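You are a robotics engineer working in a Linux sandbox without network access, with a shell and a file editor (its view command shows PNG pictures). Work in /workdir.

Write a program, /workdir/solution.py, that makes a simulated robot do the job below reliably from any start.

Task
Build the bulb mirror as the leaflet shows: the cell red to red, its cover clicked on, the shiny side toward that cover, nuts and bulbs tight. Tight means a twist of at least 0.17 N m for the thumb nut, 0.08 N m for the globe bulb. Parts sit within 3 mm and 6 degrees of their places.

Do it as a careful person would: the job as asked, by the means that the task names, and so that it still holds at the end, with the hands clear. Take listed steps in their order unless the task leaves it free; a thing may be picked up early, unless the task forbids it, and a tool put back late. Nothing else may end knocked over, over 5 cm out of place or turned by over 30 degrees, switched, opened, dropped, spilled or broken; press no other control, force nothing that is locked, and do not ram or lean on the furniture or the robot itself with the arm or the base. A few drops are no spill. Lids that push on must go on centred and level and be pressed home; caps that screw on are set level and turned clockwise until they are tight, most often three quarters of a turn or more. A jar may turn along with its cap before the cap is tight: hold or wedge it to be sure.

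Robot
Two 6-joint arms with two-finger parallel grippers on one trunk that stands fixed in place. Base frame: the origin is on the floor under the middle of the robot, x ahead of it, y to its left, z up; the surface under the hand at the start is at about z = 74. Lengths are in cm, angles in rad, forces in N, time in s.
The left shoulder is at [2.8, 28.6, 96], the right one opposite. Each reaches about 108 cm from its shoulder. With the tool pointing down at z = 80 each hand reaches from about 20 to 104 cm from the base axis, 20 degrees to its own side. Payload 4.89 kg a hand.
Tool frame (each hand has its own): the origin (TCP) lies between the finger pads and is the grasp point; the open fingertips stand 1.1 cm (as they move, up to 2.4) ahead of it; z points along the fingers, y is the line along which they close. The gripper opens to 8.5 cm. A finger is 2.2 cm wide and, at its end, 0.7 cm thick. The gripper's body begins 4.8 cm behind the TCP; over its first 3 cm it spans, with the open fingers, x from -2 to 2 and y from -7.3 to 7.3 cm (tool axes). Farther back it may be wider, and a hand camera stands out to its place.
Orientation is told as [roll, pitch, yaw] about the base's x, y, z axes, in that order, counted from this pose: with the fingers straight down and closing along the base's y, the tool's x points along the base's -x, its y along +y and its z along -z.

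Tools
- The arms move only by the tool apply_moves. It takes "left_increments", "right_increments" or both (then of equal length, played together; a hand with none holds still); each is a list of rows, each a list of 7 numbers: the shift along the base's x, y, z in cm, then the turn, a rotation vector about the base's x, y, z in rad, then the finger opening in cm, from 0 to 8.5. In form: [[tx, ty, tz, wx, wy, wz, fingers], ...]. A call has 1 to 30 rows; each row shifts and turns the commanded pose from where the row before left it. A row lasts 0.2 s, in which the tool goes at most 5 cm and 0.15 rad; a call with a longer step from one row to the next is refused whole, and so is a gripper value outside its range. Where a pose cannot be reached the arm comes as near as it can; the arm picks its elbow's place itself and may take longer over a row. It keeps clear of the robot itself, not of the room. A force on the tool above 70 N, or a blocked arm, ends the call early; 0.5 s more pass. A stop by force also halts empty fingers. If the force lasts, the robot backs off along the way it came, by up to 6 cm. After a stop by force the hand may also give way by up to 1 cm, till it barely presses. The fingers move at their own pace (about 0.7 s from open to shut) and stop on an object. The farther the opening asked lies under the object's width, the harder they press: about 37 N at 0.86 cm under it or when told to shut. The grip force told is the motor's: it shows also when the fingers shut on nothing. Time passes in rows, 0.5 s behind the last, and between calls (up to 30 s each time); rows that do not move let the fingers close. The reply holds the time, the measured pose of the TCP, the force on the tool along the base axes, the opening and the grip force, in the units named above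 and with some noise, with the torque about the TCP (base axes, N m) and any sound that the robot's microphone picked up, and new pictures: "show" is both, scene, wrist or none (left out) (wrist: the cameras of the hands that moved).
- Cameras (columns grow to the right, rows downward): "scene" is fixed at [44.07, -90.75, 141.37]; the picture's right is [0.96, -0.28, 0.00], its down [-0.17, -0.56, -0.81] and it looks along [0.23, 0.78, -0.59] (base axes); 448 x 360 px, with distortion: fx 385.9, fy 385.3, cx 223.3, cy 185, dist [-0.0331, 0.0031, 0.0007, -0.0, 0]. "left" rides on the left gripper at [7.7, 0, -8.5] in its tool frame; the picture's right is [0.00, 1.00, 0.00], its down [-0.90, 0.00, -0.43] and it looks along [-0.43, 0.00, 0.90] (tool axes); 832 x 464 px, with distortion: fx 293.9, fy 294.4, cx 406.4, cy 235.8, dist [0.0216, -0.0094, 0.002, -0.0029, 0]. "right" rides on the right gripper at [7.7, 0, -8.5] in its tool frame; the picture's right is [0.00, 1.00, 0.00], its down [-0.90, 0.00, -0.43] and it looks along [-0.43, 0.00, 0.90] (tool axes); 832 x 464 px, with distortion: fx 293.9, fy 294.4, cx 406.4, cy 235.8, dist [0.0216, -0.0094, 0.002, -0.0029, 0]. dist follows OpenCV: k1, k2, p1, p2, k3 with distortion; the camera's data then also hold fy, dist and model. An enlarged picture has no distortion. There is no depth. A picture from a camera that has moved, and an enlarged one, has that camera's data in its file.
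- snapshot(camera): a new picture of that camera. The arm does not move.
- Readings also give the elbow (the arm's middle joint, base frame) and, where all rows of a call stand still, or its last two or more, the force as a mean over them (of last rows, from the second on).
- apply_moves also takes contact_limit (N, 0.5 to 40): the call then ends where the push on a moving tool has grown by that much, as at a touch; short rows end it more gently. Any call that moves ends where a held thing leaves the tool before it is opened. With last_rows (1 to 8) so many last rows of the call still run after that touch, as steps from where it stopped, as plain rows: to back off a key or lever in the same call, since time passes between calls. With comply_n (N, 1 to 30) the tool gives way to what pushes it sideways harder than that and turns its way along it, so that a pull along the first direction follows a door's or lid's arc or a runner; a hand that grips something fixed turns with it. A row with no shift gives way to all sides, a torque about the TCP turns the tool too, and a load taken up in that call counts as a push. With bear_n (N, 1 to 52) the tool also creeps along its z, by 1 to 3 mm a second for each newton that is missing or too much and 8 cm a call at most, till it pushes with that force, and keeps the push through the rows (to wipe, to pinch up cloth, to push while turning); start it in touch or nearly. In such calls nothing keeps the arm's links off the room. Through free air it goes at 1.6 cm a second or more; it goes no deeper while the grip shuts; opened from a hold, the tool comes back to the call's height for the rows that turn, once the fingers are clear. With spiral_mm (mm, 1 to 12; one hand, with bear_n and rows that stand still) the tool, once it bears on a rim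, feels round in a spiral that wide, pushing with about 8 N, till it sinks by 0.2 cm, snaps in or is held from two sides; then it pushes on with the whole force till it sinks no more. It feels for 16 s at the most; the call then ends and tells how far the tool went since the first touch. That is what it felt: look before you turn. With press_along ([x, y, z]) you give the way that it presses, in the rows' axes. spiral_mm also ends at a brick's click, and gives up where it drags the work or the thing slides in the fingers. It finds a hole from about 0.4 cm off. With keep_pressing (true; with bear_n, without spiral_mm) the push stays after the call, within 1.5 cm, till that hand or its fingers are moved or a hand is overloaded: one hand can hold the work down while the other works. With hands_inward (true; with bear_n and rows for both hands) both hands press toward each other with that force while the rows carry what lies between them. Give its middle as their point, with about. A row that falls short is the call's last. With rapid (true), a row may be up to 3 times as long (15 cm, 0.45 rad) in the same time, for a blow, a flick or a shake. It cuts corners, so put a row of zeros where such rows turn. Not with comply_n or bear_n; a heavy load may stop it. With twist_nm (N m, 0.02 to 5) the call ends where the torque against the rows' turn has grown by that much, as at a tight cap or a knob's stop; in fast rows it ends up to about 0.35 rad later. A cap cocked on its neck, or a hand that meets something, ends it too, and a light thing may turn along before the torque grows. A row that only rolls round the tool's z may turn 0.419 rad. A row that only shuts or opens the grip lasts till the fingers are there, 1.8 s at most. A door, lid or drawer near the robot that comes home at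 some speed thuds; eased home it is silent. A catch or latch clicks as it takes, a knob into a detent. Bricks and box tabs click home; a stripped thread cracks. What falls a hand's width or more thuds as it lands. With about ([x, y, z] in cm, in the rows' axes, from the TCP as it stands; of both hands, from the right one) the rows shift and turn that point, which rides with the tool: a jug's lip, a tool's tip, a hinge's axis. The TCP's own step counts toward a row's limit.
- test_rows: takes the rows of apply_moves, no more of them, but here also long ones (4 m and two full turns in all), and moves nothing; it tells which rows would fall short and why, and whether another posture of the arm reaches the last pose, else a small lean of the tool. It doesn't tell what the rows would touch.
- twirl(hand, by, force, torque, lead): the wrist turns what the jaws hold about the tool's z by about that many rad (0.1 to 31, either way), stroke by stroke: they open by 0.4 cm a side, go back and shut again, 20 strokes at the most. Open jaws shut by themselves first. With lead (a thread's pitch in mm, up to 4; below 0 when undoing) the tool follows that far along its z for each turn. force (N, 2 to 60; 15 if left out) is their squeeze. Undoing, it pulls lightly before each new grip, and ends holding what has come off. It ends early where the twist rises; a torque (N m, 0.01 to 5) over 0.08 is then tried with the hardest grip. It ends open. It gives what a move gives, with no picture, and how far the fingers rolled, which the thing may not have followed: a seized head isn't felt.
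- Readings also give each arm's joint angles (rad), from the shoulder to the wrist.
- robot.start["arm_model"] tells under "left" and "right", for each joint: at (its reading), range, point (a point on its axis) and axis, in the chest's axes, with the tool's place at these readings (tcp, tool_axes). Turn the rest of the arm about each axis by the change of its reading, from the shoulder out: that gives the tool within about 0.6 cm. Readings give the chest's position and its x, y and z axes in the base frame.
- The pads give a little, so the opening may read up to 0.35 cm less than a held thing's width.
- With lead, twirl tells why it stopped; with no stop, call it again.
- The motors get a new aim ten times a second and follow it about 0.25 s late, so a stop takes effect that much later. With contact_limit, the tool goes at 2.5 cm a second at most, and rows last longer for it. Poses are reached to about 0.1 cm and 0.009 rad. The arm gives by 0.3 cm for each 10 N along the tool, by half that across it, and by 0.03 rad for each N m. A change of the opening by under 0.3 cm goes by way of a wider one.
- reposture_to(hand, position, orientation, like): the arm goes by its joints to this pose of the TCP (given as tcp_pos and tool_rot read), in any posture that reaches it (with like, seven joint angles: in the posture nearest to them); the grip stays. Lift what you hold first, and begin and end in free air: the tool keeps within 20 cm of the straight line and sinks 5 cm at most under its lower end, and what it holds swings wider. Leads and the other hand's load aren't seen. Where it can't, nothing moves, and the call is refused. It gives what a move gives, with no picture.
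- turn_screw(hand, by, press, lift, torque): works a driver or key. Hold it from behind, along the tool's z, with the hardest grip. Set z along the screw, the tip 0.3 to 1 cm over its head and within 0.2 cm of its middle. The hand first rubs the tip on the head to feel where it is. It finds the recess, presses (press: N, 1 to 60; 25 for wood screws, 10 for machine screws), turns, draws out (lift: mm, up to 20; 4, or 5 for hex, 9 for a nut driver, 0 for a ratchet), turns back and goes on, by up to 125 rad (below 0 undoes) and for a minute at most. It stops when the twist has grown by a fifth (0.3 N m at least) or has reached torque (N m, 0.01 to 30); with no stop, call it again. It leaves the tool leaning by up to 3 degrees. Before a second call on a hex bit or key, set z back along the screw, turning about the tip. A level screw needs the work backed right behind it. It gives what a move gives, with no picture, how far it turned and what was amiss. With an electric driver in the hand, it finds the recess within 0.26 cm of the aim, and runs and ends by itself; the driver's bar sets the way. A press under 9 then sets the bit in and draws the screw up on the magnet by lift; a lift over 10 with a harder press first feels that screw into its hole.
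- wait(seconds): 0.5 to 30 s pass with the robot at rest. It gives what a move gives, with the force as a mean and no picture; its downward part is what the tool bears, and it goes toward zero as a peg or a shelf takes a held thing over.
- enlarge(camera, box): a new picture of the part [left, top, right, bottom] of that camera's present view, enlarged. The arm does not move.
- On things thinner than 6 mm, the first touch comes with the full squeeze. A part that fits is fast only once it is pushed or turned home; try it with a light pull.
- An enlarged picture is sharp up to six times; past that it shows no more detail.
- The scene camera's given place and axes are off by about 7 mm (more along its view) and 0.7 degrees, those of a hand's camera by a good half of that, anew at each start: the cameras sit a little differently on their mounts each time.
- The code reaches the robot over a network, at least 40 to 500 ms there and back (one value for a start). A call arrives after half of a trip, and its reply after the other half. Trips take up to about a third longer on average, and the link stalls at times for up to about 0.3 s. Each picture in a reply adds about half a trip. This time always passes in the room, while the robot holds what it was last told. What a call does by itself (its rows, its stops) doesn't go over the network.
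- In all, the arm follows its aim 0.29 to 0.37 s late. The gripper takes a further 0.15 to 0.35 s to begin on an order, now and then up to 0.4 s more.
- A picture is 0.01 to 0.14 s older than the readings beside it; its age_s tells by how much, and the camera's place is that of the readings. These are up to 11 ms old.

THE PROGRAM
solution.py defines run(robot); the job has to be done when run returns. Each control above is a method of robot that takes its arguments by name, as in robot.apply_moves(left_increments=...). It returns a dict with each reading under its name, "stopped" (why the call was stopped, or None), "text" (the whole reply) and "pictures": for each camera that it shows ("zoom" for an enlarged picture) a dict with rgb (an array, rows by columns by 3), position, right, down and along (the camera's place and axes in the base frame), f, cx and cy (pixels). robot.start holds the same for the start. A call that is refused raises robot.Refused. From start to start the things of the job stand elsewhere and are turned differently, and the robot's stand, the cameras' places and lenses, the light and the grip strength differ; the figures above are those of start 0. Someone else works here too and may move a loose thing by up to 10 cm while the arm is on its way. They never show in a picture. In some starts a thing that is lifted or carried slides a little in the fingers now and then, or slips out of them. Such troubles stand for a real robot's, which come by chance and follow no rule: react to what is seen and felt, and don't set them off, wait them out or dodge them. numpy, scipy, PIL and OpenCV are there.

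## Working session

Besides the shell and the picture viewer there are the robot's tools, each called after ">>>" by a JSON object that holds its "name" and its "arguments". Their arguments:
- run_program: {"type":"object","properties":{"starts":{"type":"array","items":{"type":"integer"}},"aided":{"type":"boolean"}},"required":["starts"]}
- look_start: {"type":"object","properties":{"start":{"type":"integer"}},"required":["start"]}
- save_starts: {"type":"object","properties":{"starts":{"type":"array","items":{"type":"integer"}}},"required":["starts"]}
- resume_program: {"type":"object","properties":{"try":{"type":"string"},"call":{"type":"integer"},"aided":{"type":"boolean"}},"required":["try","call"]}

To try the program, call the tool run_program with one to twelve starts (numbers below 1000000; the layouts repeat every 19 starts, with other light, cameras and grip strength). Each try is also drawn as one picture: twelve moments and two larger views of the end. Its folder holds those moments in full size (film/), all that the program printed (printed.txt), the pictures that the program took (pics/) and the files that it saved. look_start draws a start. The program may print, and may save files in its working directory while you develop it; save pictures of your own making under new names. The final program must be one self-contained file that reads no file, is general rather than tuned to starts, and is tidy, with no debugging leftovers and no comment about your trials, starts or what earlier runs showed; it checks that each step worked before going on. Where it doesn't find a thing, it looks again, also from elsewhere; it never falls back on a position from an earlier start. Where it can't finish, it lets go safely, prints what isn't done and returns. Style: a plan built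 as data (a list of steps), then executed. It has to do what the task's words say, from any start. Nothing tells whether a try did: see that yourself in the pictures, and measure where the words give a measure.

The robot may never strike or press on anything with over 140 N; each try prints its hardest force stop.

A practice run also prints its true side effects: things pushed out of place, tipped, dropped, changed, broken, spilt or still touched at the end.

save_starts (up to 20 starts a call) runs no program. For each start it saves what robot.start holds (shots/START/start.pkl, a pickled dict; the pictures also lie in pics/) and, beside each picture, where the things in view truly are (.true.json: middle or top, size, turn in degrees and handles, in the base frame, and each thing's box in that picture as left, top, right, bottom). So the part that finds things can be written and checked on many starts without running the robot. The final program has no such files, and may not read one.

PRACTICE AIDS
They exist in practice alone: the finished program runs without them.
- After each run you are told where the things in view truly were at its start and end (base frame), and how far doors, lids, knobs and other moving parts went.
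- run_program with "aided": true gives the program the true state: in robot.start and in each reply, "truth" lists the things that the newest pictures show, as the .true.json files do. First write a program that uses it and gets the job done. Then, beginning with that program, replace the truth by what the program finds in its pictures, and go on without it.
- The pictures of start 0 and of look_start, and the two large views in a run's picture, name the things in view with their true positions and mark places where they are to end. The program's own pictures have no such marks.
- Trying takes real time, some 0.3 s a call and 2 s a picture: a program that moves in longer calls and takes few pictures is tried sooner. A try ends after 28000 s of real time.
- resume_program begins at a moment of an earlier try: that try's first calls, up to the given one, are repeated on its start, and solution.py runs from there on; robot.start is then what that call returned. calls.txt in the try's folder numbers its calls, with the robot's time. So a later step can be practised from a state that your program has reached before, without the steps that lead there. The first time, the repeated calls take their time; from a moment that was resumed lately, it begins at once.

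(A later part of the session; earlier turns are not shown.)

```bash
cd /workdir; grep -E "CAL" runs/026_start62/log.txt | cut -c1-420; echo; grep -n "###" runs/026_start60/log.txt | cut -c1-100
```

```text
  CAL1 at [55.65  5.6  82.15] yaw -94.6 tilt 0.0 TRUE d[0.95 0.2  0.05] yaw -95.0 tilt 0 [(array([ 0.16,  0.33, -0.63]), array([-0.81,  0.05,  0.01])), (array([-0.12, -0.35,  0.5 ]), array([-0.86, -0.71,  0.73]))] [0.46 0.86 0.5  0.96 1.   0.78 0.88 0.61]
  CAL3 at [56.04  5.64 82.15] yaw -92.6 tilt 0.0 TRUE d[0.56 0.16 0.05] yaw -95.0 tilt 0 [(array([-0.36, -0.14,  0.6 ]), array([-1.23,  2.15, -2.74])), (array([-0.75,  0.25,  0.48]), array([-0.78,  1.67, -1.21]))] [0.38 0.22 0.22 0.2  0.99 0.98 0.32 0.3  0.23 0.23 0.32 0.32 0.19 0.38 0.44 1.   0.98 0.21 0.26]
  CAL4 at [56.61  5.55 82.15] yaw -94.9 tilt 0.0 TRUE d[-0.01  0.25  0.05] yaw -95.0 tilt 0 [(array([0.23, 0.13, 0.73]), array([-1.16,  0.24,  0.66])), (array([-0.26,  0.23, -1.01]), array([1.47, 0.97, 3.07]))] [0.99 0.3   nan 0.79  nan 0.93 0.47 0.92]
  CAL6 at [56.57  5.84 82.15] yaw -94.5 tilt 0.0 TRUE d[ 0.03 -0.04  0.05] yaw -95.0 tilt 0 [(array([0.44, 0.3 , 0.78]), array([-1.03,  0.51,  0.28])), (array([-0.11,  1.22, -0.  ]), array([3.97, 1.07, 1.99]))] [0.98 0.99 1.   0.98 0.99 0.96 1.   1.   1.   0.99 0.17 0.35 0.21 0.53 0.13 0.21 0.36 0.3  0.25]
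  CAL7 at [56.05  5.54 82.15] yaw -94.6 tilt 0.0 TRUE d[0.55 0.26 0.05] yaw -95.0 tilt 0 [(array([-0.2 ,  0.12,  0.65]), array([-1.04,  0.56,  0.7 ])), (array([0.21, 0.08, 0.63]), array([-0.57, -0.75,  0.74]))] [0.88 0.85 0.96 0.94 0.96 0.99 0.5  0.95]
  CAL9 at [56.55  5.77 82.15] yaw -94.8 tilt 0.0 TRUE d[0.05 0.03 0.05] yaw -95.0 tilt 0 [(array([0.44, 0.24, 0.77]), array([-1.17,  0.25,  0.61])), (array([0.2 , 0.43, 0.89]), array([-1.02, -1.11,  1.02]))] [0.48 0.73 1.   0.99 0.99 0.97 1.   0.98 0.33 0.5  0.47 0.97 0.49 0.99 0.93 0.82 0.9  0.91 0.75]
  CAL10 at [56.61  4.97 82.15] yaw -94.5 tilt 0.0 TRUE d[-0.01  0.83  0.05] yaw -95.0 tilt 0 [(array([ 0.28, -0.36,  0.52]), array([-0.79,  0.07,  0.41])), (array([ 0.41, -0.07,  0.28]), array([ 0.17,  1.22, -0.83]))] [ nan 0.42  nan 0.35  nan 0.91  nan 0.9 ]
  CAL12 at [56.71  5.25 82.15] yaw -95.5 tilt 0.0 TRUE d[-0.11  0.55  0.05] yaw -95.0 tilt 0 [(array([-0.22,  1.  ,  0.33]), array([2.03, 1.65, 0.06])), (array([ 0.47, -0.31,  0.68]), array([-1.1 ,  0.29, -1.09]))] [0.55 0.78 0.39 0.45 0.16 0.32 0.2  0.56 0.34 0.31 0.09 0.09 0.19 0.22 0.4  0.08 0.35 0.26 0.51]
  CAL13 at [56.48  6.05 82.15] yaw -94.7 tilt 0.0 TRUE d[ 0.12 -0.25  0.05] yaw -95.0 tilt 0 [(array([0.28, 0.04, 0.66]), array([-1.21,  0.74,  0.7 ])), (array([ 0.31, -0.18,  0.6 ]), array([-1.6 , -0.88,  0.59]))] [0.93 0.78 1.   0.64  nan 0.91 0.91 0.95]
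  CAL15 at [56.59  5.85 82.15] yaw -94.5 tilt 0.0 TRUE d[ 0.01 -0.05  0.05] yaw -95.0 tilt 0 [(array([0.44, 0.26, 0.79]), array([-1.12,  0.52,  0.34])), (array([0.01, 0.57, 0.91]), array([-0.79, -0.36,  0.5 ]))] [1.   0.99 1.   0.99 1.   0.96 1.   0.97 0.98 0.99 0.98 1.   0.98 0.99 0.94 0.99 0.98 0.98 0.99]

156:### Done: the cell, red end to the red plate.
174:### At the cover: the fingers did not close on the cover as they should.
179:### The cover is looked for anew.
265:### Done: the cover.
315:### Done: the first post, groove inward.
364:### Done: the second post, groove inward.
418:### Done: the panel, shiny side to the cover.
465:### Done: the light bar.
626:### Done: the first nut.
780:### Done: the second nut.
875:### Done: the middle bulb.
998:### At the second bulb: the foot was not where it had been.
1000:### The bulb is looked for anew.
1071:### Done: the second bulb.
1174:### Done: the third bulb.
```

```bash
cd /workdir; wc -l src/*.py; cat src/_head.py src/a_geometry.py src/b_models.py src/c_kit.py
```

```text
    15 src/_head.py
    86 src/a_geometry.py
   320 src/b_models.py
   135 src/c_kit.py
   398 src/d_vision.py
   140 src/e_scene.py
   248 src/f_arms.py
   171 src/g_planning.py
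   695 src/h_builder.py
  2208 total
"""Builds the bulb mirror: cell, cover, posts, panel, light bar, nuts and bulbs onto its foot.

Every part is described by a small solid model. The hand cameras are calibrated on the foot, parts are
found by colour and measured by fitting the models' edges, and each part is measured once more in the
fingers, by both hands' cameras, before it is put in. Lengths are in cm, angles in rad.
"""
from dataclasses import dataclass, field
from functools import lru_cache
from itertools import permutations, product

import cv2
import numpy as np
from scipy.ndimage import gaussian_filter1d
from scipy.spatial.transform import Rotation

# ---------------------------------------------------------------- geometry
EX, EY, EZ = np.eye(3)
TABLE = 74.0
DOWN = np.diag([-1.0, 1.0, -1.0])


def norm(vectors):
    return np.linalg.norm(vectors, axis=-1)


def unit(vectors):
    vectors = np.asarray(vectors, float)
    return vectors / (norm(vectors)[..., None] + 1e-12)


def rot(vector):
    return Rotation.from_rotvec(vector).as_matrix()


def rotvec(matrix):
    return Rotation.from_matrix(matrix[..., :3, :3]).as_rotvec()


def frame(place=(0, 0, 0), axes=np.eye(3)):
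    """A pose as a 4 x 4 matrix, or a stack of them."""
    pose = np.zeros(np.broadcast_shapes(np.shape(place)[:-1], np.shape(axes)[:-2]) + (4, 4))
    pose[..., :3, :3], pose[..., :3, 3], pose[..., 3, 3] = axes, place, 1
    return pose


def turned(axis, degrees):
    return frame(axes=rot(np.radians(degrees) * axis))


def inverse(pose):
    return np.linalg.inv(pose)


def carry(pose, points):
    """Points given in a pose's frame (or in each of a stack of poses), in the outer frame."""
    points = np.asarray(points, float)
    origin = pose[..., :3, 3]
    return points @ np.swapaxes(pose[..., :3, :3], -1, -2) + (origin if points.ndim == 1 else origin[..., None, :])


def shifted(pose, step):
    return frame(pose[..., :3, 3] + step, pose[..., :3, :3])


def twist(change):
    return frame(change[:3], rot(change[3:6]))


def wrap(angle):
    return (angle + np.pi) % (2 * np.pi) - np.pi


def angle_between(a, b):
    return np.arccos(np.clip((unit(a) * unit(b)).sum(-1), -1, 1))


def lean(tool):
    """How far a tool (or each of a stack) points away from straight down."""
    return angle_between(tool[..., :3, 2], -EZ)


def gap(a, b):
    """Distance and angle between two poses."""
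    return norm(a[:3, 3] - b[:3, 3]), norm(rotvec(b @ inverse(a)))


def between(a, b, count):
    """Poses on the straight way from a to b, without a."""
    share = np.arange(1, count + 1)[:, None] / count
    return frame(a[:3, 3] + share * (b[:3, 3] - a[:3, 3]), rot(share * rotvec(b @ inverse(a))) @ a[:3, :3])


def circle(count):
    angles = (np.arange(count) + 0.5) * 2 * np.pi / count
    return np.stack([np.cos(angles), np.sin(angles), 0 * angles], 1)


def lattice(*axes):
    return np.array(list(product(*axes)), float)


# ---------------------------------------------------------------- shapes
BOX, ROD, BALL = range(3)
NONE = np.zeros(3)
GLOBE = 3.04 * EZ  # the middle of a bulb's globe


class Model:
    """A rigid shape: its solids, the edges that show in pictures, and spots of known colour."""

    def __init__(self, detail=0.25):
        self.detail = detail
        self.solids = np.zeros((0, 8))  # kind, middle, half size, rounding
        self.edges = np.zeros((0, 13))  # point, direction, normals of the two faces, rounding
        self.balls = []
        self.spots = np.zeros((0, 6))  # point, normal (none: it shows from all sides)
        self.colours = np.zeros(0, str)

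    def solid(self, low, high, kind=BOX, rounding=0.0):
        low, high = np.minimum(low, high), np.maximum(low, high)
        self.solids = np.vstack([self.solids, np.r_[kind, (low + high) / 2, (high - low) / 2, rounding]])

    def edge(self, points, direction, first, second, rounding=0.0):
        columns = [np.broadcast_to(vector, points.shape) for vector in (points, direction, first, second)]
        self.edges = np.vstack([self.edges, np.column_stack(columns + [np.full(len(points), rounding)])])

    def line(self, start, end, first, second=None, rounding=0.0):
        """A straight edge between two faces; with one face, a marking on it."""
        start, way = np.array(start, float), np.subtract(end, start)
        count = int(np.clip(norm(way) / self.detail, 3, 20))
        margin = min(0.25, 0.12 / norm(way))
        share = margin + (1 - 2 * margin) * (np.arange(count) + 0.5) / count
        self.edge(start + share[:, None] * way, unit(way), first, first if second is None else second, rounding)

    def ring(self, middle, radius, normal, rim=False, rounding=0.0, count=24):
        """A circle on a face: the rim of a cylinder, or the mouth of a hole."""
        out = circle(count)
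        points = middle + (radius - rounding) * out - rounding * normal
        self.edge(points, np.cross(EZ, out), normal, out if rim else normal, rounding)

    def box(self, low, high, rounding=0.0, standing=False):
        """A box with its edges; those that a standing box stands on lie in shadow and are left out."""
        self.solid(low, high, BOX, rounding)
        middle, half = np.add(low, high) / 2, np.abs(np.subtract(high, low)) / 2 - rounding
        for along, a, b in product(range(3), (-1, 1), (-1, 1)):
            first, second, way = a * np.eye(3)[along - 2], b * np.eye(3)[along - 1], half * np.eye(3)[along]
            if not (standing and (first + second)[2] < 0):
                point = middle + half * (first + second)
                self.line(point - way, point + way, first, second, rounding)

    def rod(self, x, y, bottom, top, radius, rims=(), rounding=0.0):
        self.solid([x - radius, y - radius, bottom], [x + radius, y + radius, top], ROD, rounding)
        for start, end in ((bottom, top), (top, bottom)):
            self.line([x, y, start], [x, y, end], NONE, rounding=radius)
        for side in rims:
            self.ring(np.array([x, y, top if side > 0 else bottom]), radius, side * EZ, True, rounding)

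    def ball(self, middle, radius):
        self.solid(middle - radius, middle + radius, BALL)
        self.balls.append((middle, radius))

    def paint(self, colour, points, normal=NONE):
        points = np.array(points, float)
        self.spots = np.vstack([self.spots, np.hstack([points, np.broadcast_to(normal, points.shape)])])
        self.colours = np.append(self.colours, [colour] * len(points))

    @lru_cache(maxsize=None)
    def skin(self, spacing):
        """Points all over the solids' surfaces."""
        points = []
        for kind, middle, half in zip(self.solids[:, 0], self.solids[:, 1:4], self.solids[:, 4:7]):
            step = max(spacing, half.max() / 12, np.median(half) / 2.5)
            cube = lattice(*[np.linspace(-1, 1, int(np.ceil(2 * size / step)) + 1) for size in half])
            cube = cube[np.abs(cube).max(1) == 1]
            if kind == ROD:
                cube[:, :2] = unit(cube[:, :2]) * np.abs(cube[:, :2]).max(1, keepdims=True)
            points.append(middle + half * (unit(cube) if kind == BALL else cube))
        return np.vstack(points)

    def outline(self, eye):
        """The edges that face an eye: points, directions, outward normals, and which are on the silhouette."""
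        points, ways, first, second = (self.edges[:, k:k + 3] for k in (0, 3, 6, 9))
        rounding = self.edges[:, 12]
        sight = unit(points - eye)
        out = unit(np.cross(ways, sight))
        out *= np.where(((first + second) * out).sum(1) < 0, -1, 1)[:, None]
        facing = np.sort([(first * sight).sum(1), (second * sight).sum(1)], 0)
        outer = ~first.any(1) | ((facing[0] < -0.06) & (facing[1] > 0))
        shown = outer | ((rounding == 0) & (facing[1] < -0.1))
        found = [((points + out * rounding[:, None])[shown], ways[shown], out[shown], outer[shown])]
        for middle, radius in self.balls:
            sight, ratio = unit(middle - eye), radius / norm(middle - eye)
            across = unit(np.cross(sight, [0.6, 0.64, 0.48]))
            out = circle(40) @ np.array([across, np.cross(sight, across), sight]) * np.sqrt(1 - ratio ** 2) - ratio * sight
            found.append((middle + radius * out, unit(np.cross(sight, out)), out, np.ones(40, bool)))
        return [np.concatenate(column) for column in zip(*found)]


class Solids:
    """The solids of several models, each at its pose."""

    def __init__(self, placed, margin=0.0):
        placed = list(placed)
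        rows = np.vstack([np.zeros((0, 8))] + [model.solids for model, _ in placed])
        poses = np.array([pose for model, pose in placed for _ in model.solids]).reshape(-1, 4, 4)
        self.kind, self.half, self.rounding = rows[:, 0], rows[:, 4:7] + margin, rows[:, 7]
        self.axes = poses[:, :3, :3]
        self.middle = (poses @ np.c_[rows[:, 1:4], np.ones(len(rows))][..., None])[:, :3, 0]

    def __add__(self, other):
        both = Solids([])
        vars(both).update({name: np.concatenate([column, vars(other)[name]]) for name, column in vars(self).items()})
        return both

    def distance(self, points, far=3.0):
        """How far each point is from the nearest solid, up to far."""
        flat = points.reshape(-1, 3)
        nearest = np.full(len(flat), far, float)
        extent = (np.abs(self.axes) @ self.half[..., None])[..., 0] + far
        near = ((self.middle + extent > flat.min(0)) & (self.middle - extent < flat.max(0))).all(1)
        for k in np.flatnonzero(near):
            close = np.flatnonzero((np.abs(flat - self.middle[k]) < extent[k]).all(1))
            local, half = np.abs((flat[close] - self.middle[k]) @ self.axes[k]), self.half[k]
            if self.kind[k] == BOX:
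                over = local - half
            elif self.kind[k] == ROD:
                over = np.c_[norm(local[:, :2]) - half[0], local[:, 2] - half[2]]
            else:
                over = norm(local)[:, None] - half[0]
            nearest[close] = np.minimum(nearest[close], norm(np.maximum(over, 0)) + np.minimum(over.max(1), 0))
        return nearest.reshape(points.shape[:-1])

    def hides(self, points, eye, grow):
        """Which points are hidden from the eye by the solids, grown by a margin."""
        if not len(points) or not len(self.kind):
            return np.zeros(len(points), bool)
        way = points.mean(0) - eye
        along = np.clip((self.middle - eye) @ way / (way @ way), 0, 1)
        near = norm(eye + along[:, None] * way - self.middle) < norm(self.half) + norm(points - eye - way).max() + 1
        kind, axes = self.kind[near, None], self.axes[near]
        half = (self.half + grow - 0.42 * self.rounding[:, None] * (grow < 0))[near, None]
        start, ray = (points - self.middle[near, None]) @ axes, (eye - points) @ axes + 1e-9
        ends = (-half - start) / ray, (half - start) / ray
        enter, leave = np.minimum(*ends).max(2), np.maximum(*ends).min(2)
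        across = np.where(kind[..., None] == ROD, [1, 1, 0], 1)
        start, ray = start * across, ray * across
        length = (ray * ray).sum(2)
        closest = -(start * ray).sum(2) / length
        inside = closest ** 2 - ((start * start).sum(2) - half[..., 0] ** 2) / length
        chord = np.where(kind == BOX, np.inf, np.sqrt(np.maximum(inside, 0)))
        enter, leave = np.maximum(enter, closest - chord), np.minimum(leave, closest + chord)
        return ((leave > np.maximum(enter, 0)) & (enter < 1)).any(0)


def tip_reach(opening):
    """How far the fingertips stand ahead of the TCP."""
    return float(np.interp(opening, (2, 3.3, 5, 6, 8.5), (2.42, 2.33, 2.1, 1.9, 1.1)))


@lru_cache(maxsize=None)
def gripper_model(opening):
    model, tip, pad = Model(), tip_reach(opening), opening / 2
    for side in (-1, 1):
        model.solid([-1.1, side * pad, tip - 3.75], [1.1, side * (pad + 0.7), tip])
        model.solid([-1.1, side * (pad + 0.7), tip - 4.3], [1.1, side * (pad + 1.4), tip - 0.65])
        model.solid([-2, side * pad, -4.8], [2, side * (pad + 3.3), tip - 4.3])
    model.solid([-2, -7.4, -10], [2, 7.4, -4.8])
    model.solid([-3.75, -3.75, -16], [3.75, 3.75, -8], ROD)
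    model.solid([-5.5, -1.5, -12.3], [-3, 1.5, -8.5])
    return model


def camera_model():
    model = Model()
    model.solid([3, -2, -12], [9.3, 2, -8])
    return model


def foot_model():
    model = Model()
    model.box([-11.8, -4.5, 0], [11.8, 4.5, 2.2], 0.42, standing=True)
    for side in (-1, 1):
        model.rod(10 * side, 2, 3.2, 14.3, 0.3)
        model.rod(10 * side, 2, 14.3, 16.0, 0.29)
        model.solid([10 * side - 0.25, 1.75, 16], [10 * side + 0.25, 2.25, 16.3], ROD)
        model.box([3.345 * side, -3.69, 2.2], [3.635 * side, -1.11, 3.9], 0.11, standing=True)
        model.solid([1.8 * side, -3.6, 2.2], [2.4 * side, -1.2, 3.6])
        model.solid([9.3 * side, 0.7, 2.2], [10.7 * side, 3.3, 3.0])
        for end in (-1, 1):
            model.line([5 * side + 0.09 * end, -2.4 + 0.09 * side, 2.21], [5 * side + 0.5 * end, -2.4 + 0.09 * side, 2.21], EZ)
            model.line([5 * side + 0.09 * end, -2.4 - 0.09 * side, 2.21], [5 * side + 0.5 * end, -2.4 - 0.09 * side, 2.21], EZ)
    model.paint("white", lattice((-11, -7.5, 7.5, 11), (-3.6, -1), [2.2]))
    model.paint("white", lattice((-7.5, -4, 0, 4, 7.5), (0.5, 3.6), [2.2]))
    model.paint("red", lattice([3.49], (-3.1, -2.4, -1.7), (3.0, 3.6)))
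    model.paint("dark", lattice([-3.49], (-3.1, -2.4, -1.7), [3.3]))
    return model


def cell_model():
    model = Model()
    model.rod(0, 0, -3.2, 3.2, 0.9, (-1, 1), 0.05)
    model.edge(0.9 * circle(32) + 2.06 * EZ, np.cross(EZ, circle(32)), circle(32), circle(32))
    model.paint("teal", lattice([0], [0], np.linspace(-2.7, 1.2, 6)))
    model.paint("red", lattice([0], [0], (2.5, 2.8)))
    return model


def cover_model():
    model = Model()
    model.box([-4, -1.65, 0], [4, 1.65, 2.3])
    model.solid([-3.8, -1.45, 2.3], [3.8, 1.45, 2.5])
    for side in (-1, 1):
        for z, normal in ((2.5, EZ), (0, -EZ)):
            model.line([-3.8, 1.45 * side, z], [3.8, 1.45 * side, z], normal)
            model.line([3.8 * side, -1.45, z], [3.8 * side, 1.45, z], normal)
    model.paint("pink", lattice(np.linspace(-3.4, 3.4, 5), (-1.1, 1.1), (0.8, 1.9)))
    return model


def post_model():
    model = Model()
    model.solid([-1, -1, 0], [0.7, 1, 11])
    for z, normal in ((0, -EZ), (11, EZ)):
        model.line([-1, -1, z], [-1, 1, z], normal, -EX)
        model.line([0.71, -0.4, z], [0.71, 0.4, z], normal)
        model.ring(z * EZ, 0.52, normal)
    for side in (-1, 1):
        model.solid([0.7, 0.5 * side, 0], [1.4, side, 11])
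        model.line([-1, side, 0], [-1, side, 11], -EX, side * EY)
        model.line([1.4, side, 0], [1.4, side, 11], EX, side * EY)
        model.line([1.4, 0.315 * side, 1], [1.4, 0.315 * side, 10], EX)
        for z, normal in ((0, -EZ), (11, EZ)):
            model.line([-1, side, z], [1.4, side, z], normal, side * EY)
            model.line([1.4, side, z], [1.4, 0.55 * side, z], normal, EX)
        model.line([0.71, 0.5 * side, 11], [1.4, 0.5 * side, 11], EZ)
    model.paint("pink", lattice((-0.5, 0.7), (-0.6, 0.6), np.linspace(0.8, 10.2, 5)))
    return model


def panel_model():
    model = Model()
    model.box([-9.16, -0.25, 0], [9.16, 0.25, 10.9], 0.14)
    mirror = [[-8.85, -0.25, 0.2], [8.85, -0.25, 0.2], [8.85, -0.25, 10.7], [-8.85, -0.25, 10.7]]
    for k in range(4):
        model.line(mirror[k - 1], mirror[k], -EY)
    face = lattice((-7, -2.5, 2.5, 7), [0], (4, 6.5, 9))
    model.paint("dark", face + 0.25 * EY, EY)
    model.paint("shiny", face - 0.25 * EY, -EY)
    return model


def bar_model():
    model = Model()
    model.box([-11.4, -1.5, 0], [11.4, 1.5, 1.75])
    for x in (-10, 10):
        model.ring(np.array([x, 0, 1.75]), 0.36, EZ, count=12)
    for x in (-5.2, 0, 5.2):
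        model.rod(x, 0, 1.75, 3.2, 1.13, [1], 0.05)
        model.ring(np.array([x, 0, 3.2]), 0.9, EZ, count=12)
        model.paint("copper", [x, 0, 2.7] + 0.6 * circle(3))
    model.paint("white", lattice((-10.9, -9, -7.5, -2.6, 2.6, 7.5, 9, 10.9), (-0.9, 0.9), [1.4]))
    return model


def nut_model():
    model = Model(0.15)
    model.rod(0, 0, 0.28, 1.265, 1.235, (-1, 1))
    model.rod(0, 0, 0, 0.28, 0.74, [-1])
    model.ring(1.265 * EZ, 0.34, EZ, count=12)
    model.ring(0.28 * EZ, 0.76, -EZ, count=16)
    model.ring(NONE, 0.42, -EZ, count=16)
    model.paint("brass", 0.8 * circle(8) + 0.8 * EZ)
    return model


def bulb_model():
    model = Model(0.1)
    model.ball(GLOBE, 1.4)
    model.rod(0, 0, 1.24, 2.0, 0.9, [-1])
    model.rod(0, 0, 0.3, 1.24, 0.7, [-1])
    model.solid([-0.4, -0.4, 0], [0.4, 0.4, 0.3], ROD)
    model.paint("cream", np.vstack([0.85 * circle(8), NONE]) + GLOBE)
    model.paint("milky", 0.55 * circle(6) + 1.4 * EZ)
    return model


def leaflet_model():
    """In the frame of its sheet, which leans back; the stand behind it is taken as solid."""
    model = Model(1.0)
    model.solid([-21, 0.05, 0], [21, 17, 30.6])
    corners = [[-21, 0, 0], [21, 0, 0], [21, 0, 30.6], [-21, 0, 30.6]]
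    for k in range(4):
        model.line(corners[k - 1], corners[k], -EY)
    model.paint("paper", lattice((-20.3, -10, 0, 10, 20.3), [0], (0.7, 4, 10, 18)))
    model.paint("ground", lattice(np.linspace(-20, 20, 7), [-0.8], [-0.4]))
    model.paint("ground", lattice((-22, 22), [0], (0, 1.5, 3, 6)))
    return model


def tray_model(furniture):
    model = Model(0.5)
    model.solid([-12, -12, 0], [12, 12, 0.5])
    for side in (-1, 1):
        model.solid([11.5 * side, -12, 0], [12 * side, 12, 0.9])
        model.solid([-12, 11.5 * side, 0], [12, 12 * side, 0.9])
        model.line([12 * side, -11.3, 0.7], [12 * side, 11.3, 0.7], EZ)
        model.line([-11.3, 12 * side, 0.7], [11.3, 12 * side, 0.7], EZ)
        if furniture == "cups":
            model.solid([6.1 * side - 0.3, 0.3, 0.5], [6.1 * side + 0.3, 0.9, 1.6], ROD)
            for y in (-7.8, -5.6):
                model.solid([2.05 * side - 6.15, y, 0.5], [2.05 * side - 5.85, y + 0.2, 1.1])
        else:
            model.box([7.2 * side, -8.3, 0.5], [8.2 * side, -4.1, 1.5], standing=True)
            model.solid([4.6 * side, 8.6, 0.5], [6.4 * side, 9.8, 3.5])
    for x in (-7.2, 0, 7.2) if furniture == "cups" else ():
        model.rod(x, 7.7, 0.5, 2, 1.2, [1])
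        model.ring(np.array([x, 7.7, 2]), 0.85, EZ, count=12)
    model.paint("tray", lattice(np.linspace(-11, 11, 5), np.linspace(-11, 11, 5), [0.5]))
    return model


# ---------------------------------------------------------------- the kit
UPRIGHT = np.eye(4)
HALF_TURN = (UPRIGHT, turned(EZ, 180))
QUARTERS = tuple(turned(EZ, angle) for angle in (0, 90, 180, 270))
ANY_SPIN = tuple(turned(EZ, angle) for angle in range(0, 360, 15))


def about(point, turn):
    return frame(point) @ turn @ frame(-np.asarray(point, float))


@dataclass(frozen=True)
class Hold:
    """A way to pinch a part: where, across which of its axes, and how deep the tips may go past that point."""
    point: tuple
    across: int
    width: float
    depths: tuple
    cost: float = 0.0
    aside: float = 0.0  # how far the point lies off the middle of the pads


@dataclass(frozen=True)
class Thread:
    """A thread: how far above its seat the part rests before it is turned, and the twist that makes it tight."""
    start: float
    pitch: float
    tight: float


@dataclass(frozen=True, eq=False)
class Kind:
    name: str
    model: Model
    rests: tuple = (UPRIGHT,)  # the ways in which it can lie, the usual ones first
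    usual: int = 1
    alike: tuple = (UPRIGHT,)  # turns that leave it the same
    mistakable: tuple = (UPRIGHT,)  # turns that leave it looking nearly the same
    overturned: tuple = ()  # more such turns, which only a fall brings about
    holds: tuple = ()
    force: float = np.inf  # how hard the fingers may press on it
    entry: float = 0.0  # the height above its seat at which it first meets its mate
    play: float = np.inf  # how far off the middle of its seat it may be let go
    clicks: bool = False  # whether a catch holds it there
    thread: Thread = None


FOOT = Kind("foot", foot_model(), mistakable=HALF_TURN)
LEAFLET = Kind("leaflet", leaflet_model(), rests=(turned(EX, -30),))
BULB_TRAY = Kind("bulb tray", tray_model("cups"))
FRAME_TRAY = Kind("frame tray", tray_model("clips"))
CELL = Kind("cell", cell_model(), rests=(turned(EY, 90), UPRIGHT, turned(EY, 180)), alike=ANY_SPIN,
            holds=(Hold((0, 0, 0), 1, 1.8, (0.55, 0.35)), Hold((0, 0, 0.9), 1, 1.8, (0.55,), 0.6),
                   Hold((0, 0, -0.9), 1, 1.8, (0.55,), 0.6)), entry=1.4, clicks=True)
COVER = Kind("cover", cover_model(), rests=(UPRIGHT, turned(EX, 90), turned(EY, 90)), alike=HALF_TURN,
             overturned=(about((0, 0, 1.25), turned(EX, 180)),),
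             holds=(Hold((0, 0, 1.7), 1, 3.3, (0.8, 0.4)), Hold((2.4, 0, 1.7), 1, 3.3, (0.8,), 0.8),
                    Hold((0, 0, 1.3), 0, 8.0, (0.7, 0.3), 1.0)), entry=1.7, clicks=True)
POST = Kind("post", post_model(), rests=(UPRIGHT, turned(EX, 90), turned(EY, 90)),
            alike=(UPRIGHT, about((0, 0, 5.5), turned(EX, 180))),
            mistakable=tuple(about((0.2, 0, 0), turn) for turn in ANY_SPIN[::3]),
            holds=(Hold((0.1, 0, 9.0), 1, 2.0, (1.2, 0.6)), Hold((0.2, 0, 9.0), 0, 2.4, (1.2, 0.6), 0.5)),
            entry=14.1)
PANEL = Kind("panel", panel_model(), rests=(turned(EX, 90), turned(EX, -90)), usual=0,
             alike=(UPRIGHT, about((0, 0, 5.45), turned(EY, 180))), mistakable=HALF_TURN,
             holds=(Hold((0, 0, 9.0), 1, 0.5, (1.3, 0.5)), Hold((4, 0, 9.0), 1, 0.5, (1.3,), 0.8),
                    Hold((-4, 0, 9.0), 1, 0.5, (1.3,), 0.8)), entry=11.0)
BAR = Kind("light bar", bar_model(), rests=(UPRIGHT, turned(EX, 90), turned(EX, 180)), alike=HALF_TURN,
           holds=(Hold((0, 0, 0.9), 1, 3.0, (0.55, 0.2, -0.1)), Hold((2.6, 0, 0.9), 1, 3.0, (0.55, 0.2), 0.5),
                  Hold((5.2, 0, 0.9), 1, 3.0, (0.55,), 1.2)), entry=3.1)
NUT = Kind("nut", nut_model(), rests=(UPRIGHT, turned(EX, 90), turned(EX, 180)), alike=ANY_SPIN,
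           overturned=(about((0, 0, 0.7), turned(EX, 180)),),
           holds=(Hold((0, 0, 0.8), 1, 2.45, (0.45, 0.25)), Hold((0, 0, 0.75), 1, 2.45, (0.35, 0.18), 1.0, 0.78)),
           entry=0.7, thread=Thread(0.63, 0.1, 0.17))
BULB = Kind("bulb", bulb_model(), rests=(UPRIGHT, turned(EY, 75)), usual=2, alike=ANY_SPIN,
            holds=(Hold(tuple(GLOBE), 1, 2.8, (1.0, 0.6)),), force=15, entry=0.42, play=0.1,
            thread=Thread(0.83, 0.25, 0.08))

PANEL_CLIPS = frame((0, 9.2, 0.5))


@dataclass(frozen=True, eq=False)
class Step:
    """One part, and its seat in the foot's frame: x toward the red plate, y from the cell toward the rods."""
    name: str
    kind: Kind
    seat: np.ndarray


PLAN = [
    Step("the cell, red end to the red plate", CELL, frame((0, -2.4, 3.27)) @ turned(EY, 90)),
    Step("the cover", COVER, frame((0, -2.4, 2.24))),
    Step("the first post, groove inward", POST, frame((10, 2, 2.2)) @ turned(EZ, 180)),
    Step("the second post, groove inward", POST, frame((-10, 2, 2.2))),
    Step("the panel, shiny side to the cover", PANEL, frame((0, 2, 2.2))),
    Step("the light bar", BAR, frame((0, 2, 13.2))),
    Step("the first nut", NUT, frame((10, 2, 14.97))),
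    Step("the second nut", NUT, frame((-10, 2, 14.97))),
    Step("the middle bulb", BULB, frame((0, 2, 15.15))),
    Step("the second bulb", BULB, frame((5.2, 2, 15.15))),
    Step("the third bulb", BULB, frame((-5.2, 2, 15.15))),
]


@dataclass(eq=False)
class Thing:
    kind: Kind
    pose: np.ndarray
    views: list = field(default_factory=list)  # pictures that show it where it is now
    awkward: int = 0  # how often the fingers have tried to get at it

    @property
    def middle(self):
        return carry(self.pose, self.kind.model.spots[:, :3].mean(0))

    def skin(self, spacing=0.7):
        return carry(self.pose, self.kind.model.skin(spacing))


def solids_of(things):
    return Solids((thing.kind.model, thing.pose) for thing in things)


def moved(things, change):
    return [Thing(thing.kind, change @ thing.pose) for thing in things]


def offset(kind, pose, place):
    """How far a part is from a place, in cm and rad, whichever way round it may equally sit."""
    if kind.alike is ANY_SPIN:
        return norm(pose[:3, 3] - place[:3, 3]), angle_between(pose[:3, 2], place[:3, 2])
    middle = frame(Thing(kind, UPRIGHT).middle)
    return min((gap(pose @ turn @ middle, place @ middle) for turn in kind.alike), key=lambda found: found[1])
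```

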